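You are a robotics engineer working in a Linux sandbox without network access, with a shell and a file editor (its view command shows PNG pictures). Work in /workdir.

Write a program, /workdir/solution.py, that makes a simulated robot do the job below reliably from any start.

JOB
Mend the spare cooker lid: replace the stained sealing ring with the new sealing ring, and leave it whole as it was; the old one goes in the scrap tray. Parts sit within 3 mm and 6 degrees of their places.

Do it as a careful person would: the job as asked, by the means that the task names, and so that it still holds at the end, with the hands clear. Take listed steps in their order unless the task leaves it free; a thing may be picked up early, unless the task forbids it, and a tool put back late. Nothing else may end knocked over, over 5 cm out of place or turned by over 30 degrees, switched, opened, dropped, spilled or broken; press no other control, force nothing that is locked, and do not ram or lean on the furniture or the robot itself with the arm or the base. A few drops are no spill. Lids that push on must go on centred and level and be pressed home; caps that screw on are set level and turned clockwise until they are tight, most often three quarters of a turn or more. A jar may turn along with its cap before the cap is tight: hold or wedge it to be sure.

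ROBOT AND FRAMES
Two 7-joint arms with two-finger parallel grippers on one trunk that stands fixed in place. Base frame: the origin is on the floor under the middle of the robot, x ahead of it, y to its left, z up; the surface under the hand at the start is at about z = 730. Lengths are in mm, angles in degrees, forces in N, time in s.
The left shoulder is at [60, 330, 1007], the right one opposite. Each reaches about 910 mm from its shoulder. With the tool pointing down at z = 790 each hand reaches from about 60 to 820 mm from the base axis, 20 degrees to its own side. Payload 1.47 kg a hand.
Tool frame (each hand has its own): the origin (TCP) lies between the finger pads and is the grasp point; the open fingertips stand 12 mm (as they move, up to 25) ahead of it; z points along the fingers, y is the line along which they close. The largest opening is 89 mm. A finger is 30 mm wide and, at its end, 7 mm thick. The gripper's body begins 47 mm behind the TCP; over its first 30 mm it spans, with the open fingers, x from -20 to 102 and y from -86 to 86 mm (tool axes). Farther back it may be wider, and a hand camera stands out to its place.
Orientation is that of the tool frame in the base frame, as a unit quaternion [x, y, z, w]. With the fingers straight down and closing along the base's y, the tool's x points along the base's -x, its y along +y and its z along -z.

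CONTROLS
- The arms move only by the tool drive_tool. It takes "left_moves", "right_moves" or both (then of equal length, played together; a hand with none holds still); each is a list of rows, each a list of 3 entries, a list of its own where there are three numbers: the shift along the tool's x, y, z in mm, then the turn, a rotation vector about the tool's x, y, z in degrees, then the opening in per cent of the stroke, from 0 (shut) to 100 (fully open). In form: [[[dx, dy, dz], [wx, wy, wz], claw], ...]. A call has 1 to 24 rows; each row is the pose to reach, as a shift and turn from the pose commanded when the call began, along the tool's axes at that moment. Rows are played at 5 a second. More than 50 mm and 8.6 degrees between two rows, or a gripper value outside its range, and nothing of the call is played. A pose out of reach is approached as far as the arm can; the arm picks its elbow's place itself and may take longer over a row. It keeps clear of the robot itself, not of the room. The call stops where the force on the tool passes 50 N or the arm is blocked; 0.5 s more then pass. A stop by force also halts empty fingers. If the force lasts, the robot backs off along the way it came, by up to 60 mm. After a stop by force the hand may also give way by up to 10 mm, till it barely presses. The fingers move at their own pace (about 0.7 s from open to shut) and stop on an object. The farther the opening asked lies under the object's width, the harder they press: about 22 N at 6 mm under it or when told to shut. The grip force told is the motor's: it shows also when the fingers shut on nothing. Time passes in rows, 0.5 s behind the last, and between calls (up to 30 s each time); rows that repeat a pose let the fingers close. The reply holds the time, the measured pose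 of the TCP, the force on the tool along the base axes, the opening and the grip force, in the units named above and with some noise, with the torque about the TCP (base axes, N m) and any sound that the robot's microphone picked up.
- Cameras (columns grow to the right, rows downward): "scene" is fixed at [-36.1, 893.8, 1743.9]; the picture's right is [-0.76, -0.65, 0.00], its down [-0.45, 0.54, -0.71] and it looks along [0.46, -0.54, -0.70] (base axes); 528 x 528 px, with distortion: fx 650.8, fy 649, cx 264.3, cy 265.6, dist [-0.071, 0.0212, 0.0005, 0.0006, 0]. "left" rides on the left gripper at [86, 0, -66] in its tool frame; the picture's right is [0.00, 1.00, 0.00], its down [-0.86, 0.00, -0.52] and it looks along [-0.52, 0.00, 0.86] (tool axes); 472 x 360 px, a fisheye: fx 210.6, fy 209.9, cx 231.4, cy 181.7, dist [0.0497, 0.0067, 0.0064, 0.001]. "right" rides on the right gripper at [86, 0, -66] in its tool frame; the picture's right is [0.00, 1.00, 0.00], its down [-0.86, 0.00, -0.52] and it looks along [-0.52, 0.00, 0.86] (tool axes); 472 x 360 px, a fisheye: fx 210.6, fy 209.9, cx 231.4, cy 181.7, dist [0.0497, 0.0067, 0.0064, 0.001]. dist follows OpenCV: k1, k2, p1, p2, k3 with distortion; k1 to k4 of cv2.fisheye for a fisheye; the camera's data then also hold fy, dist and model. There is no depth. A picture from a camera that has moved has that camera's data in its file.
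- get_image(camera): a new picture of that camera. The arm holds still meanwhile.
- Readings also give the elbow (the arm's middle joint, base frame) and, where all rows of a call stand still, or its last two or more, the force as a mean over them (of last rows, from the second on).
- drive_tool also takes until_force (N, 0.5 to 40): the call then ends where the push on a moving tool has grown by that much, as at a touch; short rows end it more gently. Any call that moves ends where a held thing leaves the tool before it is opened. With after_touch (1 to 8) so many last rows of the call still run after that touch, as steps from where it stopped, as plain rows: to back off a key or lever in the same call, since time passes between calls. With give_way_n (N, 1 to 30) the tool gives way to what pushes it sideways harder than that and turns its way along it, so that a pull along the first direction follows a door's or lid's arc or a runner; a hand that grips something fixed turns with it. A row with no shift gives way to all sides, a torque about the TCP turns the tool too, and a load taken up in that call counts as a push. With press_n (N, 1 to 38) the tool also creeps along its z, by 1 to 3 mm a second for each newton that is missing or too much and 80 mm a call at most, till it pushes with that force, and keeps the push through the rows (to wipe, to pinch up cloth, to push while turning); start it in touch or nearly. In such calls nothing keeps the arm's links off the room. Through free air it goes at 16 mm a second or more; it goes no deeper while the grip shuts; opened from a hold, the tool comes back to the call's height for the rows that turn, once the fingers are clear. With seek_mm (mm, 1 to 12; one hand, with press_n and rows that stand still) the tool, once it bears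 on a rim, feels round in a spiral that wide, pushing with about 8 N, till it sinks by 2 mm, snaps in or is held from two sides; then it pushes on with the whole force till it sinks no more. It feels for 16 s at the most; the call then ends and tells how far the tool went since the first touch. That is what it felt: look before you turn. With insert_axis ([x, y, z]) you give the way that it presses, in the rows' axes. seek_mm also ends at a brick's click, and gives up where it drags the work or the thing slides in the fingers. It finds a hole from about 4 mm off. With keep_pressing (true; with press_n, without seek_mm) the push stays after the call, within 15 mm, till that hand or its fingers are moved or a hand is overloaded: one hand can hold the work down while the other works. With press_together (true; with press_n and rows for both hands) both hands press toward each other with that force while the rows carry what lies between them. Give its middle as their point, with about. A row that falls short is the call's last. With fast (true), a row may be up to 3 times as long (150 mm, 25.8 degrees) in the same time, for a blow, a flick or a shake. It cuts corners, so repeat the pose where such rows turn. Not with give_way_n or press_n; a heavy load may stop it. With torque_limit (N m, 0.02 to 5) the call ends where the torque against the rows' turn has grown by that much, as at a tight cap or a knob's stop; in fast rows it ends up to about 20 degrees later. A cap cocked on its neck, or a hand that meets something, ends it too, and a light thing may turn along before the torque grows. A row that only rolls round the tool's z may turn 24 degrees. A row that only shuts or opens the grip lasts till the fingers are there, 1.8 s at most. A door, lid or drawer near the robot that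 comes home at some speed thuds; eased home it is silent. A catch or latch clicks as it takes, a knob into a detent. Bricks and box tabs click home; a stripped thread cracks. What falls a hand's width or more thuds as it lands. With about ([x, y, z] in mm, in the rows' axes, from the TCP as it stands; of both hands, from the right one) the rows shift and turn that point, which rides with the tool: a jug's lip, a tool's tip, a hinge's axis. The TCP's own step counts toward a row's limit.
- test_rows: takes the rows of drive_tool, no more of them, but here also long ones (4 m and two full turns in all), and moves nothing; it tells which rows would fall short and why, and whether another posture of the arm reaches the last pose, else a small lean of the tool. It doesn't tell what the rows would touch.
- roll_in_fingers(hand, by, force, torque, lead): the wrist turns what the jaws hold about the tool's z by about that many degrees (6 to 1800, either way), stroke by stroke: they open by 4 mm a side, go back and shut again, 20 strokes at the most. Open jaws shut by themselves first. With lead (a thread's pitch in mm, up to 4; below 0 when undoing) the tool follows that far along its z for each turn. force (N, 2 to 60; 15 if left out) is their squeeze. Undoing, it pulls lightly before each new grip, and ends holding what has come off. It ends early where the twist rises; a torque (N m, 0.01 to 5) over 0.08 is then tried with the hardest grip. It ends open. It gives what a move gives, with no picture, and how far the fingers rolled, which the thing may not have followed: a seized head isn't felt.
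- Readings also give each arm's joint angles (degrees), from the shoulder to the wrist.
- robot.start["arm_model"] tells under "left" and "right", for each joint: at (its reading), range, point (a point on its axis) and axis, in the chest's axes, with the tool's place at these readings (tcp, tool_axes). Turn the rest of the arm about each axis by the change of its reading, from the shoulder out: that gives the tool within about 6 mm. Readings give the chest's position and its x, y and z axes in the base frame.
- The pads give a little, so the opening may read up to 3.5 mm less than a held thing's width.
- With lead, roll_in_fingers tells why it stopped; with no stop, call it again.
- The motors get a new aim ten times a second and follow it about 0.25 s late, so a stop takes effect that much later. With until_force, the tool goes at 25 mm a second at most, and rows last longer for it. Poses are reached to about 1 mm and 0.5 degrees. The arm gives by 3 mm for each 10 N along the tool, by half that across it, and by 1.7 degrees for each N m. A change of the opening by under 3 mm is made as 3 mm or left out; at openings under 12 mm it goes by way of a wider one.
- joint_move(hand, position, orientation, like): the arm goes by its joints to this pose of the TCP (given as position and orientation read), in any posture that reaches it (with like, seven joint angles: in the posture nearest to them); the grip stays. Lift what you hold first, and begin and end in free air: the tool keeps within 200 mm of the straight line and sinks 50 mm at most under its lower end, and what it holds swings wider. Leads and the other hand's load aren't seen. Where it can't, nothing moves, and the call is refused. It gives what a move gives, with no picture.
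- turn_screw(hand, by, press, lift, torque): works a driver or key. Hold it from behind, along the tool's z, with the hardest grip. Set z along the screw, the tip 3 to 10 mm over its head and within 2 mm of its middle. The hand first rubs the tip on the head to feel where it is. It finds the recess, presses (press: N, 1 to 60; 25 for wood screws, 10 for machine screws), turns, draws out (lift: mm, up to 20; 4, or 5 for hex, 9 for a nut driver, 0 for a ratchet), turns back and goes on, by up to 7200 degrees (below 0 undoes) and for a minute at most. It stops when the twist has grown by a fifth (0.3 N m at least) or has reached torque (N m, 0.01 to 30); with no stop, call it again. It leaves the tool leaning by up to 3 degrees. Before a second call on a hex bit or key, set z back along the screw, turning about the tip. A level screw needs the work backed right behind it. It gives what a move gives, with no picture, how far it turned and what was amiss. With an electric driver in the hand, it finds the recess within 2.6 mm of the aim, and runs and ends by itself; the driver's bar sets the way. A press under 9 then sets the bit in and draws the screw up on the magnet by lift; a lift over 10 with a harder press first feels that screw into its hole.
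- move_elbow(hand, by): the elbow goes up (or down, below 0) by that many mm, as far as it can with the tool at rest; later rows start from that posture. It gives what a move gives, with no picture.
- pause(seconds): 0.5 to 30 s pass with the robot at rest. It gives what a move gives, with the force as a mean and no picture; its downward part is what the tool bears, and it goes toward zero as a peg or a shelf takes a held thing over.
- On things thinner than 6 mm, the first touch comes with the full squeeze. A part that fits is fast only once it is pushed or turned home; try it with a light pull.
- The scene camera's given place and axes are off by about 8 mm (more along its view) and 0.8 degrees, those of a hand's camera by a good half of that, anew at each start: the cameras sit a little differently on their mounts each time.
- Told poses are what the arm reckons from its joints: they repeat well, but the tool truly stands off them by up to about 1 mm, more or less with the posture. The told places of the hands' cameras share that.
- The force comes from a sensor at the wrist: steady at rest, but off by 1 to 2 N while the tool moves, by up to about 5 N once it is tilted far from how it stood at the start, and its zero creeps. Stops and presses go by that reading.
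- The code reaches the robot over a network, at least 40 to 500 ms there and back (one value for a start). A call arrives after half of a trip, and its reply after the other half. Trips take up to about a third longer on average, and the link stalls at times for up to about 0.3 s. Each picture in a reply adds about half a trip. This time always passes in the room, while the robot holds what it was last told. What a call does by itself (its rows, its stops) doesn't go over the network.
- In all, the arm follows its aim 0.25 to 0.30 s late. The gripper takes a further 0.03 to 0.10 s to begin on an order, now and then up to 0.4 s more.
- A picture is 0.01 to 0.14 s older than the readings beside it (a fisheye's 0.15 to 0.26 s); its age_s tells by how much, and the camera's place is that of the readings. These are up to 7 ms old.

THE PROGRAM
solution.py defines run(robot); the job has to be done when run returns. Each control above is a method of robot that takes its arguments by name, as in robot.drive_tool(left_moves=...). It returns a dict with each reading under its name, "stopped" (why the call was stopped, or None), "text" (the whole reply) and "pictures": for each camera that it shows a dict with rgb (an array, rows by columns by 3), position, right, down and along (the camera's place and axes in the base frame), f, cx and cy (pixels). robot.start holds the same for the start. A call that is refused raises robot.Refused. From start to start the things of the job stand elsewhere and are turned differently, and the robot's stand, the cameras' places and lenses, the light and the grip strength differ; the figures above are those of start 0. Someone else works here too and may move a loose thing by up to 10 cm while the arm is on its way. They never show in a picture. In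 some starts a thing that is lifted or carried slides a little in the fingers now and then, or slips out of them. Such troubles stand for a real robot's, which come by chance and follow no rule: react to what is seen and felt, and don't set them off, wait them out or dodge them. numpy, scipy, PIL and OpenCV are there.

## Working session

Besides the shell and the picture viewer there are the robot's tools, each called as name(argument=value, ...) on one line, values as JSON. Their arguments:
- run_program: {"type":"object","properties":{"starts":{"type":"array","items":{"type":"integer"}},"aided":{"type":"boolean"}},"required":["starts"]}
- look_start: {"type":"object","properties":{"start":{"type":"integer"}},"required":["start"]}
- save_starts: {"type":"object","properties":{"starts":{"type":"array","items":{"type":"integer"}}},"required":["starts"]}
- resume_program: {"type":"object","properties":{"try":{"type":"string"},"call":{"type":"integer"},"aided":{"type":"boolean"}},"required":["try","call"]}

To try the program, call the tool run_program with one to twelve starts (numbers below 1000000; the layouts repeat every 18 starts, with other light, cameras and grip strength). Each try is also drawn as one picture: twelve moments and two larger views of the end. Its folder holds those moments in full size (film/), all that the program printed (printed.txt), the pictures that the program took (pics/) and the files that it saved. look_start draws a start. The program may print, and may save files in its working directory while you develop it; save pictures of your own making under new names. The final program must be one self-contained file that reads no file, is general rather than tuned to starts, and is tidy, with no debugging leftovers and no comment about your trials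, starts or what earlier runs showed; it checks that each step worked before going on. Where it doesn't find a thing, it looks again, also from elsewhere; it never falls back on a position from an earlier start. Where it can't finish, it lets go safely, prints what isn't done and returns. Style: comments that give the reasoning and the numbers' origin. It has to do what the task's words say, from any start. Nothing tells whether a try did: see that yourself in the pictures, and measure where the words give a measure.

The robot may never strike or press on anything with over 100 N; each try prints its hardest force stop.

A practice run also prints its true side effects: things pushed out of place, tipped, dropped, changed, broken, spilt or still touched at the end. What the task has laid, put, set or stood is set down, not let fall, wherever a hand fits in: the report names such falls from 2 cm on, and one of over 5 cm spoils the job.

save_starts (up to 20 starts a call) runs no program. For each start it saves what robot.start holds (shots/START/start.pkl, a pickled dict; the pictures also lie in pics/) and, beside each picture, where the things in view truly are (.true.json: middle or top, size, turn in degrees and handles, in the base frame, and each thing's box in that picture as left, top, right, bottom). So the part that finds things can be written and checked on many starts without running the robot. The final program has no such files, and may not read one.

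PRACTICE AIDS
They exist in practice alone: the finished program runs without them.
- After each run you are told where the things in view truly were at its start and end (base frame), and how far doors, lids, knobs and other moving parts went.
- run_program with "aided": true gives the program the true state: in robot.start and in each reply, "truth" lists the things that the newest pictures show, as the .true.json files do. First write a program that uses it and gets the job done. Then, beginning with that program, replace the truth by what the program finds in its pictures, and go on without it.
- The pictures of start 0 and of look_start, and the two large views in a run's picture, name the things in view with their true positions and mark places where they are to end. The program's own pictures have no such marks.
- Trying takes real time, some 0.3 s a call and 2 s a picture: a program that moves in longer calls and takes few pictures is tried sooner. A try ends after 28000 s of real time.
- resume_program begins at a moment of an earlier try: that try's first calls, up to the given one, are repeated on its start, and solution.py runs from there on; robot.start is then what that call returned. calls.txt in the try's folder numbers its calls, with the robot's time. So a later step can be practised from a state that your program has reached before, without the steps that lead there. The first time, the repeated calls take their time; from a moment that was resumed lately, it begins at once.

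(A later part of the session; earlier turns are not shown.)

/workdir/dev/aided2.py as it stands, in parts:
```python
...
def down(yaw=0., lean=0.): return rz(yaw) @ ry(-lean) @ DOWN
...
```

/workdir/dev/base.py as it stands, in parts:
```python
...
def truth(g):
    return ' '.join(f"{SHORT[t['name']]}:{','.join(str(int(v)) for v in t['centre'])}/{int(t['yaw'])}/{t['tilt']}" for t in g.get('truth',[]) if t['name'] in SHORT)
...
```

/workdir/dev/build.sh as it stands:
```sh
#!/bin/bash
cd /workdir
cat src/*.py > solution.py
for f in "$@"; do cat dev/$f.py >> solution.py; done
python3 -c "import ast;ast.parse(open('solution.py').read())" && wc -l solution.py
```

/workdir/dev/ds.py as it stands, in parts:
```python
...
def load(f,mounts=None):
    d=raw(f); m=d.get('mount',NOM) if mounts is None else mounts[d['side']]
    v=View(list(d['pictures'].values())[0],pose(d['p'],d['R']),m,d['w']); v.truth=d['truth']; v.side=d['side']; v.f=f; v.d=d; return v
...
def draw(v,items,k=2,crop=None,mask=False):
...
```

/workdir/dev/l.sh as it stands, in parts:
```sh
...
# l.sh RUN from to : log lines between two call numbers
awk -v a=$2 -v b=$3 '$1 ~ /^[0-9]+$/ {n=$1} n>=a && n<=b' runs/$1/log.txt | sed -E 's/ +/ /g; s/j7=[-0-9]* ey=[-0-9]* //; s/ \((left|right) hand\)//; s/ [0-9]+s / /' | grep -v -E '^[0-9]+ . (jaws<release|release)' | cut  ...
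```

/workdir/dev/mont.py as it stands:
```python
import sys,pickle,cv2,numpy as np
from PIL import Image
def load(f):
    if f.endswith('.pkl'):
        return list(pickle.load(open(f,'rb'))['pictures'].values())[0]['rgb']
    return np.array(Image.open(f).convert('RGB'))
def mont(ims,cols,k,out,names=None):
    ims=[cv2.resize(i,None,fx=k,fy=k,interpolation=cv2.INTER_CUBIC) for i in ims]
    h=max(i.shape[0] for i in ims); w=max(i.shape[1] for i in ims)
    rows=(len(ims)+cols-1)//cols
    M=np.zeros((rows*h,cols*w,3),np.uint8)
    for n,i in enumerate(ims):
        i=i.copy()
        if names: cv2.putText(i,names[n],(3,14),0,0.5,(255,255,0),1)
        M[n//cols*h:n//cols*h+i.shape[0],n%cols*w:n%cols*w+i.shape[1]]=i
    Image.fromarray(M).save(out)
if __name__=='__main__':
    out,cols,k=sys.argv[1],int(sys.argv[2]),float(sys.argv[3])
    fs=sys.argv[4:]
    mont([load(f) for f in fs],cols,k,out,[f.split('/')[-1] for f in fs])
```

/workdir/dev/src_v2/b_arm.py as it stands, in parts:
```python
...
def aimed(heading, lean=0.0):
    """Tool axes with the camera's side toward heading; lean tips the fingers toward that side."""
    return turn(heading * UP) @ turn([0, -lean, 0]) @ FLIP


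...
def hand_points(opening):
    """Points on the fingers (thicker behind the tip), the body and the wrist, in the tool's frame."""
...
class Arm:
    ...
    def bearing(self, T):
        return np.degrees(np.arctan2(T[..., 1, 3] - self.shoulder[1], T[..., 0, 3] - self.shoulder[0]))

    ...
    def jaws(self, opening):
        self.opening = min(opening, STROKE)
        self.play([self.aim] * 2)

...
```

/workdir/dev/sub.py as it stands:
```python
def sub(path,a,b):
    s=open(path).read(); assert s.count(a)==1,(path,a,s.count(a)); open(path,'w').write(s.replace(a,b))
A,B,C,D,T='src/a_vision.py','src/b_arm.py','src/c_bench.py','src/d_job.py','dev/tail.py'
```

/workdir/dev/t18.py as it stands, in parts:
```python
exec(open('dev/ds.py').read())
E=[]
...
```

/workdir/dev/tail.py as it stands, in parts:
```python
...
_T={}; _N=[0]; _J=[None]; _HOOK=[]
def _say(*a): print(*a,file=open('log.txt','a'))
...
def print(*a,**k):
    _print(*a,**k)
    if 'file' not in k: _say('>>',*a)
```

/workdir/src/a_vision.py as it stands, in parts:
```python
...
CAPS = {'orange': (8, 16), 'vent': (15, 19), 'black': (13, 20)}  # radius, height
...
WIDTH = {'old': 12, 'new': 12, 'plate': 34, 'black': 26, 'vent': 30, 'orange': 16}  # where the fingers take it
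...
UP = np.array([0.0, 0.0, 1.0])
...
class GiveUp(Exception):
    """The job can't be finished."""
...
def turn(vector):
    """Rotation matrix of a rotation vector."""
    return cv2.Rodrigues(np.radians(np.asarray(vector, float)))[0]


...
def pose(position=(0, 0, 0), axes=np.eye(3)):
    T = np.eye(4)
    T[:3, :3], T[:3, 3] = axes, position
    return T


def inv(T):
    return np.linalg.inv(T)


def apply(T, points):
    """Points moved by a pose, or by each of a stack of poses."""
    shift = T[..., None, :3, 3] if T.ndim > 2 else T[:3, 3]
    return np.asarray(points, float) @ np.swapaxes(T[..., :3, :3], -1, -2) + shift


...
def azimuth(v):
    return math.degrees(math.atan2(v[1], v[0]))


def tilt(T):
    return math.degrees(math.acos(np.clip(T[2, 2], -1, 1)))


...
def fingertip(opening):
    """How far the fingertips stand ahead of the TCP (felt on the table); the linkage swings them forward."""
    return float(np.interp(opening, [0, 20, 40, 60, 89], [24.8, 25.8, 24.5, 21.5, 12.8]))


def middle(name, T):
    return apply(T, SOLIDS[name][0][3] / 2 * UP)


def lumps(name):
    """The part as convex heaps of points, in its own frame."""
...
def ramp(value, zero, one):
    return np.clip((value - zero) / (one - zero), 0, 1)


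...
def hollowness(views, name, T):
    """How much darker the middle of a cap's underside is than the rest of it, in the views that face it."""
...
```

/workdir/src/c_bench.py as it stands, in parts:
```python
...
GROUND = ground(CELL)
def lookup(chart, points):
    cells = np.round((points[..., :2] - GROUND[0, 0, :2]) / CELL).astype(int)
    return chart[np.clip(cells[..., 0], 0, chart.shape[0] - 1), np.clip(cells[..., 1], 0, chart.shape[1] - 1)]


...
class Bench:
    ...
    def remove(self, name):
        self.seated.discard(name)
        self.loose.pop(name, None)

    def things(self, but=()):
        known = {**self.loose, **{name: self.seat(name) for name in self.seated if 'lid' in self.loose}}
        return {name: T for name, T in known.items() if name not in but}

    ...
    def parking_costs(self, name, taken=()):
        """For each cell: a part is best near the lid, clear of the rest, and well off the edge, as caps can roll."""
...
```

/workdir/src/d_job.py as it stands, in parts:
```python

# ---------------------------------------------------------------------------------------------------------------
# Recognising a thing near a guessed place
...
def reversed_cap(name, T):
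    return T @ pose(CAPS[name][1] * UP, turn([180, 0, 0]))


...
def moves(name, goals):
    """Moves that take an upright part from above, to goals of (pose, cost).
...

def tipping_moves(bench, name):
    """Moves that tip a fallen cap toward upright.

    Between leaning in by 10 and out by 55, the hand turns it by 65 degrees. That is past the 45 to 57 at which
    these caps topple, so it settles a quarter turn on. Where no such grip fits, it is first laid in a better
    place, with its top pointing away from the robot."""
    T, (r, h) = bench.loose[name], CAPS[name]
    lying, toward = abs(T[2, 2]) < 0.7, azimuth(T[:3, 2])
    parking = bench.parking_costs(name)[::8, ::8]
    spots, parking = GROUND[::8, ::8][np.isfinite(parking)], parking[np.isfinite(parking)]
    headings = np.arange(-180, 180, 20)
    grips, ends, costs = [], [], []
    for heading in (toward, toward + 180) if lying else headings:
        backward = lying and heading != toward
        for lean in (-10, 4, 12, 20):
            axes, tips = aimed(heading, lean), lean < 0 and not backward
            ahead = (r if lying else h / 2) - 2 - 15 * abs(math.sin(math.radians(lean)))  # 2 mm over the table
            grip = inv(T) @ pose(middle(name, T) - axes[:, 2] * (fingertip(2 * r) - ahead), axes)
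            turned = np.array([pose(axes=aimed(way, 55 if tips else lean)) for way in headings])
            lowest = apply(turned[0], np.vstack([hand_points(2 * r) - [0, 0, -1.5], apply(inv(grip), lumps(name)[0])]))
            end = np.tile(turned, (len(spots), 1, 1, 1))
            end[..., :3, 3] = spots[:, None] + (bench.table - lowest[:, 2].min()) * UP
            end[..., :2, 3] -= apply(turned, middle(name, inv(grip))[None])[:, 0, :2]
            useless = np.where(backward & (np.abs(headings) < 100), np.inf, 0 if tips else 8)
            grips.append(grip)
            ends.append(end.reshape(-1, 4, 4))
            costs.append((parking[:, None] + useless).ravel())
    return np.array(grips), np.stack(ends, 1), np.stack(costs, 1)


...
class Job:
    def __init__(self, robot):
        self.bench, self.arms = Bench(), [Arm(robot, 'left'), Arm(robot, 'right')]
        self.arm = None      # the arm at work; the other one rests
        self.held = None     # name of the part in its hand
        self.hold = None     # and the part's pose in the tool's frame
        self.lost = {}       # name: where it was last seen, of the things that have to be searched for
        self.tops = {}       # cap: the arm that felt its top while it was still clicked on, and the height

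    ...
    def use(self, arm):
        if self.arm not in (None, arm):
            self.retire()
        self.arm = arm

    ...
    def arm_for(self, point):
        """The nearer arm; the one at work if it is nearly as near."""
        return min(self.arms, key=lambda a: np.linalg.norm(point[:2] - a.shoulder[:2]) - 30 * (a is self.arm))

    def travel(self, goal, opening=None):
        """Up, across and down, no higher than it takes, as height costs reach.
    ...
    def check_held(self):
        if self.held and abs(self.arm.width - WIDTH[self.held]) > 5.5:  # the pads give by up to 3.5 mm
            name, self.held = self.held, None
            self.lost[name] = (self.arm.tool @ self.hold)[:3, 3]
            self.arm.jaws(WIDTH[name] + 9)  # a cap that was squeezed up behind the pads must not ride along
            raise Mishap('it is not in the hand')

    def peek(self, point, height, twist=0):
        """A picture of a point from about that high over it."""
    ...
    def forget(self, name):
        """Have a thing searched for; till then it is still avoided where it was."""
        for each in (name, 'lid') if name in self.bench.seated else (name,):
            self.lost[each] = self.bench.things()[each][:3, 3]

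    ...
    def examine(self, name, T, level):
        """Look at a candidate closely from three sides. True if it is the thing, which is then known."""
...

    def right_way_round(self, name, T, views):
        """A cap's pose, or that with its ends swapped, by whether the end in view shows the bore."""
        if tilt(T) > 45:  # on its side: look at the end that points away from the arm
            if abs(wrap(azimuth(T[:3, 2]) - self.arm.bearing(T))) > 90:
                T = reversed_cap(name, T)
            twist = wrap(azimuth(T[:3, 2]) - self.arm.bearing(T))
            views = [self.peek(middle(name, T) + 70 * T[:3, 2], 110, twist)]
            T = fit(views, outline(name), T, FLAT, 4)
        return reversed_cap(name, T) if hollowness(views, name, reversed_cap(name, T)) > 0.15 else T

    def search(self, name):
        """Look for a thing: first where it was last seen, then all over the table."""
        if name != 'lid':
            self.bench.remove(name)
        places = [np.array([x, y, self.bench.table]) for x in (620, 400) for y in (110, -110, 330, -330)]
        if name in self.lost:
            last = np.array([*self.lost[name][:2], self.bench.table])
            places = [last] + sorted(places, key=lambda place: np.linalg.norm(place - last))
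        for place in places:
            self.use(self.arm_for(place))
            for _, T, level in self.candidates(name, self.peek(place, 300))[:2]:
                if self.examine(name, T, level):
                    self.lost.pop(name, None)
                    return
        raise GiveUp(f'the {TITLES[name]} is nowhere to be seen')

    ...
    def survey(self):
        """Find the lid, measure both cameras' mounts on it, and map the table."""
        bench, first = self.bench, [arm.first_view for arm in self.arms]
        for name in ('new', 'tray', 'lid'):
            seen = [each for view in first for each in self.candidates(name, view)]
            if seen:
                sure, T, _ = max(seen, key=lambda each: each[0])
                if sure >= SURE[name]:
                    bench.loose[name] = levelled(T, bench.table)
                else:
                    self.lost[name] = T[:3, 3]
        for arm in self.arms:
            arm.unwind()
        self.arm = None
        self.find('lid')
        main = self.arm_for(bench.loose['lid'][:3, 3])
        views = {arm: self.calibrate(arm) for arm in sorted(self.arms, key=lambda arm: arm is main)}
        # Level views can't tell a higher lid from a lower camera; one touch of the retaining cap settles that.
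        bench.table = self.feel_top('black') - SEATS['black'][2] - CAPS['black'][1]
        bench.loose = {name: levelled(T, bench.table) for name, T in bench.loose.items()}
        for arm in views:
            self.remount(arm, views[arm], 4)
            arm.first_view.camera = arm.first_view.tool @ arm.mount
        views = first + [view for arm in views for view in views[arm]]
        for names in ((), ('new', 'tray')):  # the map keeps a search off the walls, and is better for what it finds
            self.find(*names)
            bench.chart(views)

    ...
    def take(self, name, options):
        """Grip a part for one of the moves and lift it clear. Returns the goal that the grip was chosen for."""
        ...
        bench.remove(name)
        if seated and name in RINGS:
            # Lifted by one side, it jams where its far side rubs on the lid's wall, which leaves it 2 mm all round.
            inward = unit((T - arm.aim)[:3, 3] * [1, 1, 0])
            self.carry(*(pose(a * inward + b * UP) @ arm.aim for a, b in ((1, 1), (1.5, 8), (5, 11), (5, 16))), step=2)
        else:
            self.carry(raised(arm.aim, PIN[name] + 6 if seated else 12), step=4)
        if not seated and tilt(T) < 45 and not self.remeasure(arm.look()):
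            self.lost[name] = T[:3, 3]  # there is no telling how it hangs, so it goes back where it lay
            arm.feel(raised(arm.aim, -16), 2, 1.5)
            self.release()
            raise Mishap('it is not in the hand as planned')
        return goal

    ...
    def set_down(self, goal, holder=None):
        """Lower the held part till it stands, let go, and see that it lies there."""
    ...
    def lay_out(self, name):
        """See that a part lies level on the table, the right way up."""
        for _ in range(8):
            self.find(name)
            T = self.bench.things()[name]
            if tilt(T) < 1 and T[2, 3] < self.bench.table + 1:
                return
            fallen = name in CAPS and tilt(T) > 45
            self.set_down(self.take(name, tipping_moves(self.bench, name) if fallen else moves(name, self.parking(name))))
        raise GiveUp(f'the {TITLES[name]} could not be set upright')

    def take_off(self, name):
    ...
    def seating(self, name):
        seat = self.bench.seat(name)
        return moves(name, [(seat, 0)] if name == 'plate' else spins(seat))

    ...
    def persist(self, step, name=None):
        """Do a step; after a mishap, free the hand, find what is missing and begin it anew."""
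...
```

run_program(starts=[0,1,2,4,10,11], aided=true)

```text
start 0: the program ran to its end; ended at 489 s after 262 calls; force stops 0; side effects: none; picture: runs/021_start0/film.png
truly, at the start (base frame, mm): new sealing ring middle [512.0, 322.0, 738.0], turned 60.0 degrees; liner plate middle [600.0, 40.0, 814.0], turned -90.0 degrees; liner retaining cap middle [600.0, 40.0, 833.0], turned -90.0 degrees; vent shield middle [600.0, 96.0, 817.0], turned -90.0 degrees; float valve cap middle [640.0, 0.0, 815.0], turned -90.0 degrees; stained sealing ring middle [600.0, 40.0, 796.0], turned -90.0 degrees; scrap top [625.0, -281.0, 734.0], turned -83.0 degrees; spare cooker lid middle [600.0, 40.0, 787.0], turned -90.0 degrees
truly, at the end (base frame, mm): new sealing ring middle [599.0, 40.0, 796.0], turned 60.0 degrees; liner plate middle [600.0, 39.0, 814.0], turned -89.0 degrees; liner retaining cap middle [600.0, 40.0, 833.0], turned -89.0 degrees; vent shield middle [599.0, 96.0, 817.0], turned -80.0 degrees; float valve cap middle [640.0, 0.0, 815.0], turned -79.0 degrees; stained sealing ring middle [624.0, -282.0, 742.0], turned 8.0 degrees; scrap top [625.0, -280.0, 734.0], turned -83.0 degrees
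DROPPED ('orange', False)
float valve cap: it is not in the hand; trying again
DROPPED ('vent', False)
vent shield: it is not in the hand; trying again
retaining cap: the retaining cap is not where it was; trying again
DROPPED ('vent', True)
vent shield: it is not in the hand; trying again
The lid has its new ring and is whole again; the stained ring is in the scrap tray.

start 1: the program ran to its end; ended at 521 s after 270 calls; force stops 0; side effects: none; picture: runs/021_start1/film.png
truly, at the start (base frame, mm): new sealing ring middle [689.0, 219.0, 738.0], turned -68.0 degrees; liner plate middle [700.0, -60.0, 814.0], turned -90.0 degrees; liner retaining cap middle [700.0, -60.0, 833.0], turned -90.0 degrees; vent shield middle [700.0, -4.0, 817.0], turned -90.0 degrees; float valve cap middle [740.0, -100.0, 815.0], turned -90.0 degrees; stained sealing ring middle [700.0, -60.0, 796.0], turned -90.0 degrees; scrap top [640.0, -350.0, 734.0], turned -98.0 degrees; spare cooker lid middle [700.0, -60.0, 787.0], turned -90.0 degrees; scrap tray middle [640.0, -350.0, 740.0], turned -98.0 degrees
truly, at the end (base frame, mm): new sealing ring middle [699.0, -61.0, 796.0], turned -68.0 degrees; liner plate middle [700.0, -59.0, 814.0], turned -90.0 degrees; liner retaining cap middle [699.0, -60.0, 833.0], turned -105.0 degrees; vent shield middle [699.0, -4.0, 817.0], turned -86.0 degrees; float valve cap middle [739.0, -100.0, 815.0], turned -92.0 degrees; stained sealing ring middle [640.0, -348.0, 742.0], turned -98.0 degrees; scrap top [640.0, -350.0, 734.0], turned -98.0 degrees
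DROPPED ('black', True)
retaining cap: it is not in the hand; trying again
DROPPED ('orange', True)
float valve cap: it is not in the hand; trying again
The lid has its new ring and is whole again; the stained ring is in the scrap tray.

start 2: the program ran to its end; ended at 829 s after 410 calls; force stops 0; side effects: none; picture: runs/021_start2/film.png
truly, at the start (base frame, mm): new sealing ring middle [631.0, 294.0, 738.0], turned 117.0 degrees; liner plate middle [650.0, -60.0, 814.0], turned -90.0 degrees; liner retaining cap middle [650.0, -60.0, 833.0], turned -90.0 degrees; vent shield middle [650.0, -4.0, 817.0], turned -90.0 degrees; float valve cap middle [690.0, -100.0, 815.0], turned -90.0 degrees; stained sealing ring middle [650.0, -60.0, 796.0], turned -90.0 degrees; scrap top [587.0, -329.0, 734.0], turned -89.0 degrees; scrap tray middle [587.0, -329.0, 740.0], turned -89.0 degrees; spare cooker lid middle [650.0, -60.0, 787.0], turned -90.0 degrees
truly, at the end (base frame, mm): new sealing ring middle [649.0, -61.0, 796.0], turned 117.0 degrees; liner plate middle [650.0, -60.0, 814.0], turned -90.0 degrees; liner retaining cap middle [649.0, -60.0, 833.0], turned -90.0 degrees; vent shield middle [649.0, -4.0, 817.0], turned -90.0 degrees; float valve cap middle [475.0, 76.0, 738.0], turned 25.0 degrees; stained sealing ring middle [588.0, -328.0, 742.0], turned -89.0 degrees; scrap top [587.0, -329.0, 734.0], turned -89.0 degrees
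DROPPED ('orange', False)
float valve cap: it is not in the hand; trying again
DROPPED ('orange', True)
float valve cap: it is not in the hand; trying again
Stopped, as the float valve cap could not be set upright. Not done: put on the float valve cap, look the lid over

start 4: the program ran to its end; ended at 486 s after 252 calls; force stops 0; side effects: none; picture: runs/021_start4/film.png
truly, at the start (base frame, mm): new sealing ring middle [483.0, 330.0, 738.0], turned -121.0 degrees; liner plate middle [550.0, -10.0, 814.0], turned -90.0 degrees; liner retaining cap middle [550.0, -10.0, 833.0], turned -90.0 degrees; vent shield middle [550.0, 46.0, 817.0], turned -90.0 degrees; float valve cap middle [590.0, -50.0, 815.0], turned -90.0 degrees; stained sealing ring middle [550.0, -10.0, 796.0], turned -90.0 degrees; scrap top [524.0, -322.0, 734.0], turned -111.0 degrees; scrap tray middle [524.0, -322.0, 740.0], turned -111.0 degrees; spare cooker lid middle [550.0, -10.0, 787.0], turned -90.0 degrees
truly, at the end (base frame, mm): new sealing ring middle [548.0, -9.0, 796.0], turned -119.0 degrees; liner plate middle [549.0, -9.0, 814.0], turned -90.0 degrees; liner retaining cap middle [549.0, -9.0, 833.0], turned -96.0 degrees; vent shield middle [548.0, 47.0, 817.0], turned -99.0 degrees; float valve cap middle [589.0, -49.0, 815.0], turned -84.0 degrees; stained sealing ring middle [525.0, -321.0, 742.0], turned -112.0 degrees; scrap top [524.0, -322.0, 734.0], turned -111.0 degrees
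DROPPED ('orange', False)
float valve cap: it is not in the hand; trying again
DROPPED ('vent', False)
vent shield: it is not in the hand; trying again
DROPPED ('black', True)
retaining cap: it is not in the hand; trying again
The lid has its new ring and is whole again; the stained ring is in the scrap tray.

start 10: the program ran to its end; ended at 734 s after 353 calls; force stops 0; side effects: none; picture: runs/021_start10/film.png
truly, at the start (base frame, mm): new sealing ring middle [477.0, 329.0, 738.0], turned -66.0 degrees; liner plate middle [600.0, 40.0, 814.0], turned -90.0 degrees; liner retaining cap middle [600.0, 40.0, 833.0], turned -90.0 degrees; vent shield middle [600.0, 96.0, 817.0], turned -90.0 degrees; float valve cap middle [640.0, 0.0, 815.0], turned -90.0 degrees; stained sealing ring middle [600.0, 40.0, 796.0], turned -90.0 degrees; scrap top [550.0, -255.0, 734.0], turned -89.0 degrees; spare cooker lid middle [600.0, 40.0, 787.0], turned -90.0 degrees; scrap tray middle [550.0, -255.0, 740.0], turned -89.0 degrees
truly, at the end (base frame, mm): new sealing ring middle [599.0, 40.0, 796.0], turned -65.0 degrees; liner plate middle [600.0, 40.0, 814.0], turned -90.0 degrees; liner retaining cap middle [600.0, 40.0, 833.0], turned 83.0 degrees; vent shield middle [592.0, 119.0, 817.0], turned -93.0 degrees; float valve cap middle [460.0, 132.0, 738.0], turned -79.0 degrees; stained sealing ring middle [549.0, -253.0, 742.0], turned -29.0 degrees; scrap top [550.0, -255.0, 734.0], turned -89.0 degrees
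DROPPED ('orange', False)
float valve cap: it is not in the hand; trying again
DROPPED ('black', True)
retaining cap: it is not in the hand; trying again
DROPPED ('vent', True)
vent shield: it is not in the hand; trying again
Stopped, as the vent shield is nowhere to be seen. Not done: put on the vent shield, put on the float valve cap, look the lid over

start 11: the program ran to its end; ended at 613 s after 343 calls; force stops 0; side effects: none; picture: runs/021_start11/film.png
truly, at the start (base frame, mm): new sealing ring middle [623.0, 304.0, 738.0], turned 56.0 degrees; liner plate middle [650.0, -10.0, 814.0], turned -90.0 degrees; liner retaining cap middle [650.0, -10.0, 833.0], turned -90.0 degrees; vent shield middle [650.0, 46.0, 817.0], turned -90.0 degrees; float valve cap middle [690.0, -50.0, 815.0], turned -90.0 degrees; stained sealing ring middle [650.0, -10.0, 796.0], turned -90.0 degrees; scrap top [584.0, -309.0, 734.0], turned -61.0 degrees; spare cooker lid middle [650.0, -10.0, 787.0], turned -90.0 degrees; scrap tray middle [584.0, -309.0, 740.0], turned -61.0 degrees
truly, at the end (base frame, mm): new sealing ring middle [649.0, -10.0, 796.0], turned 56.0 degrees; liner plate middle [649.0, -10.0, 814.0], turned -90.0 degrees; liner retaining cap middle [439.0, 0.0, 743.0], turned 48.0 degrees; vent shield middle [532.0, 102.0, 739.0], turned -98.0 degrees; float valve cap middle [515.0, 145.0, 738.0], turned -90.0 degrees; stained sealing ring middle [585.0, -308.0, 742.0], turned -62.0 degrees; scrap top [584.0, -309.0, 734.0], turned -61.0 degrees
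DROPPED ('vent', False)
vent shield: it is not in the hand; trying again
DROPPED ('black', True)
retaining cap: it is not in the hand; trying again
Stopped, as the retaining cap could not be set upright. Not done: put on the retaining cap, put on the vent shield, put on the float valve cap, look the lid over
```

```bash
cd /workdir; for r in 021_start2 021_start11; do echo == $r; awk '/DROPPED/{c++} c>=1' runs/$r/log.txt | grep -E 'DROPPED|recognise|hollow|plan (orange|black)|withdraw<release|jaws<|^>>|   !|feel<' | sed -E 's/ +/ /g; s/j7=[-0-9]* ey=[-0-9]* //; s/ \((left|right) hand\)//; s/ [0-9]+s / /' | awk '/DROPPED.*True/{c++} c>=1' | cut -c1-150 | head -42; done
```

```text
== 021_start2
>> DROPPED ('orange', True) 530,60,899
210 r jaws<check_held p=530.1,59.7,898.6 f=0.0,0.1,0.1 w=24.9 t=4 
>> float valve cap: it is not in the hand; trying again
 recognise orange 1 q=0.88 err=-0.3,-0.1,0.0 dyaw=-139.0 tilt=0.0/180
 recognise orange 3 q=0.84 err=-0.1,-1.0,0.0 dyaw=-139.0 tilt=0.0/180
 hollow 0.78
 plan orange left twist=41>7 lean=170 open=30 to=434,-75,748
224 l feel<take p=562.1,139.7,759.6 f=-0.2,0.1,-0.1 w=29.7 t=10 
225 l jaws<take p=562.0,139.6,759.6 f=-0.4,0.1,-0.2 w=13.6 t=10 orange:558,139,739/48/180
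229 l feel<set_down p=426.3,-68.5,756.5 f=-0.7,-0.2,1.4 w=13.6 t=56 row 14: TOUCH orange:439,-79,744/12/115
230 l jaws<withdraw p=426.3,-68.4,756.5 f=-0.4,-0.1,1.1 w=24.4 t=56 orange:433,-80,738/-127/90
231 l withdraw<release p=417.3,-60.7,765.1 f=-0.7,-0.4,0.6 w=24.4 t=56 orange:433,-79,738/-128/90
232 l withdraw<release p=405.1,-49.8,775.9 f=-0.3,-0.3,0.6 w=24.4 t=56 
 recognise orange 1 q=0.94 err=0.1,0.8,-0.7 dyaw=91.8 tilt=90.0/90
 recognise orange 3 q=0.91 err=0.7,-0.3,-0.4 dyaw=89.8 tilt=90.0/90
 hollow 0.20
 plan orange right twist=108>-4 lean=80 open=30 to=477,78,738
250 r feel<take p=430.0,-76.8,760.1 f=-0.1,0.4,0.2 w=29.7 t=10 
251 r jaws<take p=429.4,-76.2,759.4 f=0.0,0.5,0.1 w=14.1 t=10 
255 r feel<set_down p=466.5,68.3,756.7 f=-0.1,-0.1,0.8 w=14.1 t=55 row 15: TOUCH orange:479,79,743/-155/155
256 r jaws<withdraw p=466.5,68.3,756.7 f=-0.3,0.0,0.3 w=25.3 t=55 orange:476,77,738/-153/180
257 r withdraw<release p=457.2,61.2,764.3 f=0.0,-0.1,-0.1 w=25.3 t=55 
258 r withdraw<release p=444.9,50.3,776.1 f=0.0,0.1,0.0 w=25.3 t=55 
 recognise orange 1 q=0.94 err=-0.9,-0.6,0.0 dyaw=63.0 tilt=0.0/180
 recognise orange 3 q=0.89 err=-0.2,-0.7,0.0 dyaw=63.0 tilt=0.0/180
 hollow 0.74
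 plan orange left twist=71>7 lean=170 open=30 to=434,-75,748
273 l feel<take p=479.1,78.8,760.1 f=-0.2,0.3,-0.2 w=30.4 t=10 
274 l jaws<take p=479.0,78.8,760.1 f=-0.1,0.1,-0.2 w=13.6 t=10 orange:476,77,739/-155/180
278 l feel<set_down p=425.9,-67.9,757.1 f=-0.5,-0.1,1.3 w=13.6 t=55 row 14: TOUCH orange:439,-79,744/108/115
279 l jaws<withdraw p=425.8,-67.9,757.1 f=-0.4,-0.3,0.9 w=24.4 t=55 orange:434,-77,738/54/90
280 l withdraw<release p=416.3,-60.4,765.2 f=-0.4,-0.1,0.6 w=24.4 t=55 
281 l withdraw<release p=404.3,-50.0,776.4 f=-0.5,-0.4,0.4 w=24.4 t=55 
 recognise orange 1 q=0.85 err=0.5,2.5,-0.0 dyaw=-102.8 tilt=90.0/90
 recognise orange 3 q=0.98 err=0.6,0.1,-0.5 dyaw=-89.1 tilt=90.0/90
 hollow 0.21
 plan orange right twist=110>-4 lean=80 open=30 to=477,78,738
299 r feel<take p=430.2,-73.9,760.2 f=0.1,0.4,-0.1 w=29.7 t=10 
300 r jaws<take p=430.3,-73.9,759.1 f=0.0,0.4,0.3 w=14.1 t=10 orange:432,-75,738/54/89
304 r feel<set_down p=466.6,68.0,757.0 f=0.1,0.0,0.7 w=14.1 t=55 row 13: TOUCH orange:480,80,746/5/155
305 r jaws<withdraw p=466.6,68.0,757.0 f=0.0,-0.2,0.5 w=25.3 t=55 orange:477,76,738/7/180
306 r withdraw<release p=457.9,61.2,764.1 f=0.1,0.3,0.2 w=25.3 t=55 
== 021_start11
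>> DROPPED ('black', True) 449,90,872
174 l jaws<check_held p=449.2,90.1,871.8 f=0.2,0.2,-0.1 w=34.6 t=4 
>> retaining cap: it is not in the hand; trying again
 recognise black 1 q=1.00 err=-0.9,-0.1,-0.3 dyaw=-122.0 tilt=0.0/180
 recognise black 1 q=0.34 err=101.4,105.5,2.7 dyaw=-105.2 tilt=90.0/180
 recognise black 1 q=1.00 err=-0.7,-0.0,-0.3 dyaw=-122.0 tilt=0.0/180
 recognise black 1 q=0.33 err=25.3,-269.3,2.8 dyaw=-87.6 tilt=90.0/180
 recognise black 1 q=0.43 err=124.0,-2.7,79.7 dyaw=156.3 tilt=90.0/180
 recognise black 3 q=0.62 err=-0.1,0.3,-0.3 dyaw=-122.0 tilt=0.0/180
 hollow 0.86
 plan black left twist=-36>-8 lean=170 open=40 to=631,203,750
186 l feel<take p=423.7,-19.9,759.8 f=0.1,0.1,0.2 w=39.9 t=10 
187 l jaws<take p=423.7,-20.0,760.0 f=0.3,0.0,0.8 w=24.1 t=10 
191 l feel<set_down p=624.2,205.5,758.4 f=0.0,0.3,1.1 w=24.1 t=55 row 12: TOUCH black:640,200,746/80/115
192 l jaws<withdraw p=624.1,205.6,758.4 f=-0.1,0.2,0.5 w=35.3 t=55 black:628,209,743/73/90
193 l withdraw<release p=613.4,209.8,766.3 f=0.0,0.2,0.5 w=35.3 t=55 
194 l withdraw<release p=597.9,215.1,778.0 f=-0.3,0.3,0.4 w=35.3 t=55 
 recognise black 1 q=0.98 err=-0.5,0.0,-1.3 dyaw=-94.5 tilt=90.0/90
 recognise black 1 q=0.39 err=-178.0,-487.6,-1.2 dyaw=-131.8 tilt=90.0/90
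 recognise black 1 q=0.43 err=-167.7,-530.9,-0.2 dyaw=-169.8 tilt=90.0/90
 recognise black 1 q=0.42 err=-82.7,-412.9,-3.3 dyaw=-163.0 tilt=0.0/90
 recognise black 1 q=0.51 err=24.3,-336.9,74.7 dyaw=-163.0 tilt=0.0/90
 recognise black 1 q=0.36 err=-28.0,-317.8,77.1 dyaw=-104.6 tilt=90.0/90
 recognise black 1 q=0.30 err=110.6,-272.5,77.1 dyaw=161.7 tilt=90.0/90
 recognise black 1 q=0.41 err=112.3,-161.9,76.9 dyaw=-58.4 tilt=90.0/90
 recognise black 3 q=0.80 err=-0.3,0.0,-1.7 dyaw=89.5 tilt=90.0/90
 hollow -0.00
 plan black left twist=-6>1 lean=94 open=40 to=432,6,743
208 l feel<take p=626.7,209.4,756.6 f=0.0,0.1,0.2 w=39.5 t=4 
209 l jaws<take p=626.7,209.4,756.5 f=0.0,0.1,0.2 w=25.5 t=4 
212 l feel<set_down p=439.4,0.5,756.4 f=0.0,0.2,0.2 w=25.2 t=4 row 14: TOUCH black:440,0,743/50/90
213 l jaws<withdraw p=439.4,0.5,756.4 f=-0.1,0.4,0.2 w=35.3 t=4 
214 l withdraw<release p=438.3,1.6,770.2 f=0.2,0.3,0.0 w=35.3 t=4 
215 l withdraw<release p=437.2,2.4,790.0 f=0.0,0.2,0.4 w=35.3 t=4 
 recognise black 1 q=0.99 err=0.5,0.6,-1.2 dyaw=-92.2 tilt=90.0/90
 recognise black 1 q=0.62 err=12.4,-276.7,-0.4 dyaw=-108.9 tilt=90.0/90
 recognise black 1 q=0.37 err=78.3,79.7,-0.6 dyaw=-84.8 tilt=90.0/90
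 recognise black 1 q=0.99 err=0.6,0.9,-1.4 dyaw=-90.0 tilt=90.0/90
 recognise black 1 q=0.39 err=109.2,-42.2,76.9 dyaw=147.0 tilt=90.0/90
 recognise black 3 q=0.67 err=0.5,0.6,-1.1 dyaw=-87.5 tilt=90.0/90
 hollow -0.04
 plan black left twist=3>1 lean=94 open=40 to=432,6,743
```

```bash
cd /workdir; ls runs/021_*/*right_way*; cat > dev/t19.py <<'E'
exec(open('dev/ds.py').read())
ims=[]
for f in sys.argv[1:]:
    v=load(f); 
    ks=[k for k in CAPS if k in v.truth and v.truth[k][2]>45]
    for k in ks[:1]:
        c=np.array(v.truth[k][0],float); ims.append(draw(v,[],6,(c,30)))
        cv2.putText(ims[-1],f[5:22],(3,14),0,.5,(255,255,0),1)
while len(ims)%5: ims.append(ims[0]*0)
cv2.imwrite('v/a.png',np.vstack([np.hstack(ims[i:i+5]) for i in range(0,len(ims),5)])[...,::-1])
E
python3 dev/t19.py $(ls runs/021_start2/*right_way* | head -2) $(ls runs/021_start11/*right_way* | head -3) $(ls runs/021_start11/*peek_examine* | sed -n 4,8p)
```

```text
runs/021_start10/177_peek_right_way_round.pkl
runs/021_start11/204_peek_right_way_round.pkl
runs/021_start11/225_peek_right_way_round.pkl
runs/021_start11/246_peek_right_way_round.pkl
runs/021_start11/267_peek_right_way_round.pkl
runs/021_start11/288_peek_right_way_round.pkl
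runs/021_start11/309_peek_right_way_round.pkl
runs/021_start11/330_peek_right_way_round.pkl
runs/021_start2/245_peek_right_way_round.pkl
runs/021_start2/294_peek_right_way_round.pkl
runs/021_start2/344_peek_right_way_round.pkl
runs/021_start2/394_peek_right_way_round.pkl
```

View /workdir/v/a.png

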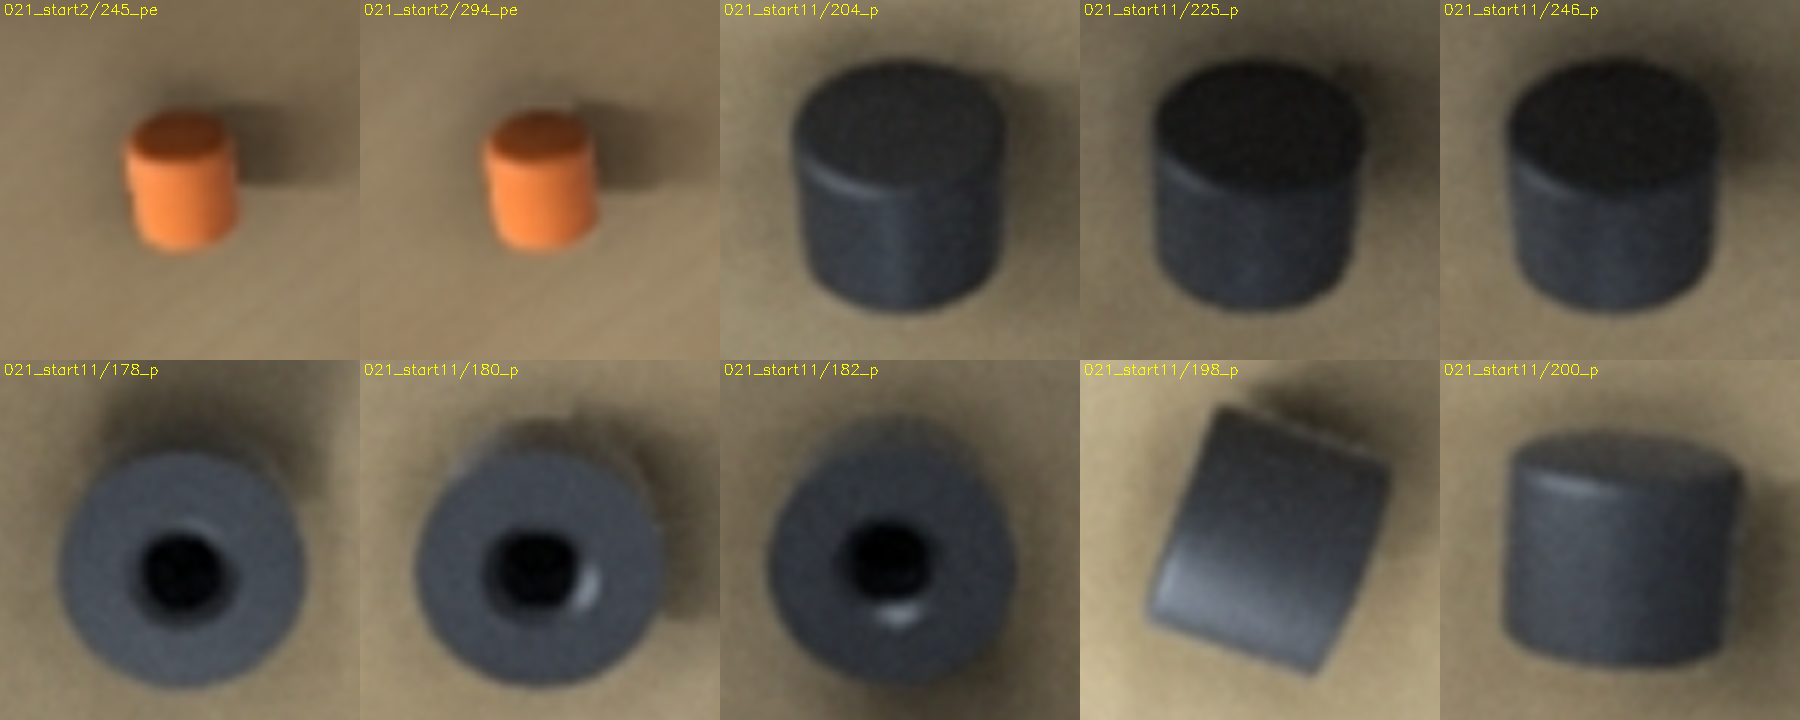

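```bash
cd /workdir; awk '/DROPPED \(.vent/{c++} c>=1' runs/021_start10/log.txt | grep -E 'DROPPED|recognise|hollow|plan |pic|^>>|   !' | cut -c1-120 | head -30; awk '/DROPPED \(.vent., True/{c++} c>=1' runs/021_start0/log.txt | grep -E 'DROPPED|recognise|hollow|plan |pic|^>>|   !' | cut -c1-120 | head -14; grep -h -E 'hollow' runs/021_*/log.txt | sort | uniq -c | tr '\n' ' '; fs=$(ls runs/021_start10/*.pkl | tail -42 | head -60); f=$(awk '/DROPPED \(.vent/{c++} c>=1' runs/021_start10/log.txt | grep -m1 pic | cut -d' ' -f1); python3 - <<E
exec(open('dev/ds.py').read())
fs=[f for f in sorted(glob.glob('runs/021_start10/*.pkl')) if int(f.split('/')[-1][:3])>=$f][:4]
ims=[]
for f in fs:
    v=load(f); ims.append(draw(v,[],3,([600,70,810],80)))
cv2.imwrite('v/a.png',np.hstack(ims)[...,::-1])
E
```

```text
>> DROPPED ('vent', True) 592,119,879
>> vent shield: it is not in the hand; trying again
232 pic peek<search  
   recognise vent 1 q=0.48 err=2.9,-24.3,5.1 dyaw=-9.2 tilt=90.0/0
   recognise vent 1 q=0.54 err=23.6,-67.7,5.1 dyaw=-47.7 tilt=90.0/0
   recognise vent 1 q=0.34 err=-84.7,-54.4,-0.2 dyaw=3.0 tilt=0.0/0
   recognise vent 1 q=0.41 err=-73.9,-116.5,4.9 dyaw=87.4 tilt=90.0/0
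   recognise vent 1 q=0.48 err=7.2,-15.4,4.9 dyaw=-82.3 tilt=90.0/0
234 pic peek<examine<search  
236 pic peek<examine<search  
238 pic peek<examine<search  
   recognise vent 3 q=0.32 err=19.8,-67.1,3.9 dyaw=-35.6 tilt=90.0/0
240 pic peek<examine<search  
242 pic peek<examine<search  
244 pic peek<examine<search  
   recognise vent 3 q=0.38 err=5.4,-13.0,1.8 dyaw=95.3 tilt=90.0/0
246 pic peek<search  
   recognise vent 1 q=0.55 err=21.8,-66.9,5.4 dyaw=-29.0 tilt=90.0/0
   recognise vent 1 q=0.50 err=14.2,-12.5,4.8 dyaw=72.1 tilt=90.0/0
   recognise vent 1 q=0.40 err=-94.5,-71.3,5.7 dyaw=26.2 tilt=90.0/0
   recognise vent 1 q=0.32 err=-85.7,-44.4,5.7 dyaw=8.9 tilt=90.0/0
   recognise vent 1 q=0.47 err=7.3,-16.4,5.1 dyaw=-84.3 tilt=90.0/0
248 pic peek<examine<search  
250 pic peek<examine<search  
252 pic peek<examine<search  
   recognise vent 3 q=0.00 err=17.9,-71.9,2.2 dyaw=80.5 tilt=90.0/0
254 pic peek<examine<search  
256 pic peek<examine<search  
258 pic peek<examine<search  
   recognise vent 3 q=0.32 err=16.7,-10.6,5.3 dyaw=17.2 tilt=90.0/0
>> DROPPED ('vent', True) 648,202,886
>> vent shield: it is not in the hand; trying again
214 pic peek<search  
   recognise vent 1 q=0.78 err=0.4,0.4,1.1 dyaw=-11.0 tilt=0.0/0
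   recognise vent 1 q=0.75 err=0.6,0.4,1.1 dyaw=-11.0 tilt=0.0/0
   recognise vent 1 q=0.78 err=0.6,0.3,1.1 dyaw=-11.0 tilt=0.0/0
   recognise vent 1 q=0.48 err=-1.4,3.7,6.2 dyaw=-7.9 tilt=90.0/0
   recognise vent 1 q=0.52 err=-35.8,-148.8,83.8 dyaw=10.2 tilt=90.0/0
   recognise vent 1 q=0.31 err=-124.5,-86.4,83.8 dyaw=50.4 tilt=90.0/0
   recognise vent 1 q=0.39 err=-146.9,-146.2,84.4 dyaw=-5.0 tilt=90.0/0
   recognise vent 1 q=0.44 err=41.0,-222.6,84.1 dyaw=-81.9 tilt=90.0/0
216 pic peek<examine<search  
218 pic peek<examine<search  
220 pic peek<examine<search  
      4    hollow -0.00       3    hollow -0.01       2    hollow -0.02       2    hollow -0.04       1    hollow 0.00       5    hollow 0.01       2    hollow 0.05       1    hollow 0.07       1    hollow 0.09       2    hollow 0.20       1    hollow 0.21       1    hollow 0.26       1    hollow 0.74       3    hollow 0.78       1    hollow 0.86 
```

View /workdir/v/a.png

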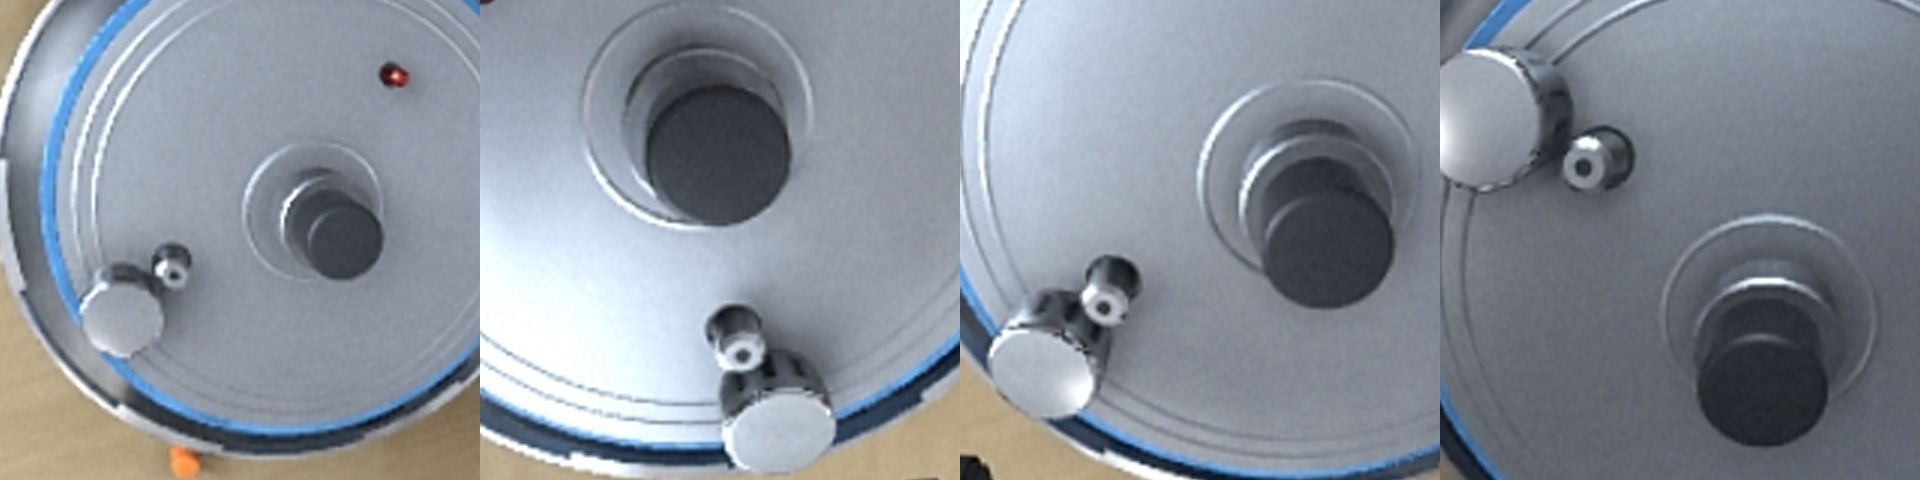

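```bash
cd /workdir; python3 - <<'E'
exec(open('dev/sub.py').read())
s=open(D).read()
a=s.index('def tipping_moves'); b=s.index('# ------',a)
s=s[:a]+'''def tipping_stations(bench, arms, name):
    """Places and headings at which a hand that leans in can take a cap, and their costs."""
    parking = bench.parking_costs(name)[::8, ::8]
    spots, parking = GROUND[::8, ::8][np.isfinite(parking)] + bench.table * UP, parking[np.isfinite(parking)]
    stations = np.array([pose(spot, turn(heading * UP)) for spot in spots for heading in range(-80, 100, 20)])
    body = (stations @ [45, 0, 0, 1])[:, :3]  # the hand's body reaches 108 round this point, lower than the lid is
    room = np.minimum(np.linalg.norm((body - bench.loose['lid'][:3, 3])[:, :2], axis=1) - 120,
                      lookup(bench.headroom, body))
    strain = np.min([arm.strain(stations @ pose(60 * UP, aimed(0, -10))) for arm in arms], 0)
    costs = np.repeat(parking, 9) + 6 * ramp(room, 130, 95) + strain
    best = np.argsort(costs)[:300]
    return stations[best], costs[best]


def tipping_moves(bench, arms, name):
    """Moves that tip a fallen cap a quarter turn toward upright.

    Between leaning in by 10 and out by 55, the hand turns it by 65 degrees. That is past the 32 to 58 at which
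    these caps topple, so it settles on its next face. Where no such grip fits, it is first laid at a station,
    with its top pointing along the station's heading."""
    T, (r, h) = bench.loose[name], CAPS[name]
    lying, toward = tilt(T) < 135, azimuth(T[:3, 2])
    stations, station_costs = tipping_stations(bench, arms, name)
    grips, ends, costs = [], [], []
    for heading in (toward, toward + 180) if lying else range(0, 360, 20):
        backward = lying and heading != toward
        for lean in (-10, 4, 12, 20):
            axes, tips = aimed(heading, lean), lean < 0 and not backward
            ahead = (r if lying else h / 2) - 2 - 15 * abs(math.sin(math.radians(lean)))  # 2 mm over its bed
            grip = inv(T) @ pose(middle(name, T) - axes[:, 2] * (fingertip(2 * r) - ahead), axes)
            end = pose(axes=aimed(180 * backward, 55 if tips else lean))
            lowest = min(apply(end, hand_points(2 * r))[:, 2].min() - 1.5,
                         apply(end @ inv(grip), lumps(name)[0])[:, 2].min())
            end[:3, 3] = -middle(name, end @ inv(grip)) * [1, 1, 0] - lowest * UP
            grips.append(grip)
            ends.append(stations @ end)
            costs.append(station_costs + 8 * (not tips))
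    return np.array(grips), np.stack(ends, 1), np.stack(costs, 1)


'''+s[b:]
a=s.index('    def right_way_round'); b=s.index('    def search')
s=s[:a]+'''    def right_way_round(self, name, T, views):
        """A cap's pose, or that with its ends swapped.

        From above, the bore shows as a spot a quarter as bright as the face. Of a cap on its side, neither end
        shows well: its top is taken to point as it last did, or else away. If not, it will end upside down."""
        if tilt(T) < 45:
            wrong = hollowness(views, name, reversed_cap(name, T)) > 0.4
        else:
            wrong = T[:3, 2] @ (self.lost.get(name, pose())[:3, 2] + [0.3, 0, 0]) < 0
        return reversed_cap(name, T) if wrong else T

'''+s[b:]
open(D,'w').write(s)
sub(D,"self.lost[name] = (self.arm.tool @ self.hold)[:3, 3]","self.lost[name] = self.arm.tool @ self.hold")
sub(D,"self.lost[each] = self.bench.things()[each][:3, 3]","self.lost[each] = self.bench.things()[each]")
sub(D,"last = np.array([*self.lost[name][:2], self.bench.table])","last = np.array([*self.lost[name][:2, 3], self.bench.table])")
sub(D,'''                else:
                    self.lost[name] = T[:3, 3]
''','''                else:
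                    self.lost[name] = T
''')
sub(D,"self.lost[name] = T[:3, 3]  # there is no","self.lost[name] = T  # there is no")
sub(D,'''it settles
            self.lost[name] = T[:3, 3]''','''it settles
            self.lost[name] = T''')
sub(D,"# name: where it was last seen, of the things","# name: last known pose, of the things")
sub(D,'''            fallen = name in CAPS and tilt(T) > 45
            self.set_down(self.take(name, tipping_moves(self.bench, name) if fallen else moves(name, self.parking(name))))
''','''            fallen = name in CAPS and tilt(T) > 45
            options = tipping_moves(self.bench, self.arms, name) if fallen else moves(name, self.parking(name))
            self.set_down(self.take(name, options))
''')
E
grep -n "lost" src/d_job.py
cat > dev/caps.py <<'E'

# ---- drop caps on the lid again and again; pictures for the search, and recovery seeded by the truth
import random as _rnd, zlib as _z
def run(robot):
    job=Job(robot); R=_rnd.Random(_z.crc32(robot.start['pictures']['left']['rgb'].tobytes())); b=job.bench
    job.persist(job.survey)
    def lidviews(name):
        job.use(job.arm_for(b.loose['lid'][:3,3]))
        return [job.peek(apply(b.loose['lid'],[0,0,77]),165,t) for t in (0,)]
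    def seeded(s,name):
        b.remove(name); lidviews(name)
        c,_,t=_T[name]; onlid=c[2]>b.table+50
        _say('>> SEED',name,_T[name])
        if not s.examine(name,pose(np.array(c)-[0,0,9]),b.table+77*onlid):
            _say('>> NOT RECOGNISED'); raise GiveUp('no')
        s.lost.pop(name,None)
    _os=Job.search
    Job.search=lambda s,name: seeded(s,name) if name in CAPS and name in _FRESH and not _FRESH.clear() else _os(s,name)
    _FRESH=set()
    for name in ('orange','vent','black'):
        job.persist(job.take_off,name)
        for i in range({'orange':2,'vent':4,'black':2}[name]):
            try:
                job.take(name,job.seating(name)); a=R.uniform(0,6.28); r=R.uniform(35,100)
                G=b.loose['lid']@pose([r*math.cos(a),r*math.sin(a),R.uniform(125,140)])
                Tt=pose(G[:3,3]+30*UP,aimed(job.arm.bearing(G)+R.uniform(-40,40),R.choice((4,10,30,45))))
                job.travel(Tt); job.arm.jaws(WIDTH[name]+10); job.arm.jaws(0); _FRESH.add(name); job.check_held()
            except Mishap as e: _say('>> DROPPED',name,e)
            try: job.persist(job.lay_out,name)
            except GiveUp as e: print('gave up',name,e); return
E
dev/build.sh tail caps
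```

```text
142:        self.lost = {}       # name: last known pose, of the things that have to be searched for
190:            self.lost[name] = self.arm.tool @ self.hold
243:            self.lost[each] = self.bench.things()[each]
276:            wrong = T[:3, 2] @ (self.lost.get(name, pose())[:3, 2] + [0.3, 0, 0]) < 0
284:        if name in self.lost:
285:            last = np.array([*self.lost[name][:2, 3], self.bench.table])
291:                    self.lost.pop(name, None)
297:            if name in self.lost or name not in self.bench.things():
317:                    self.lost[name] = T
435:            self.lost[name] = T  # there is no telling how it hangs, so it goes back where it lay
507:            self.lost[name] = T
1552 solution.py
```

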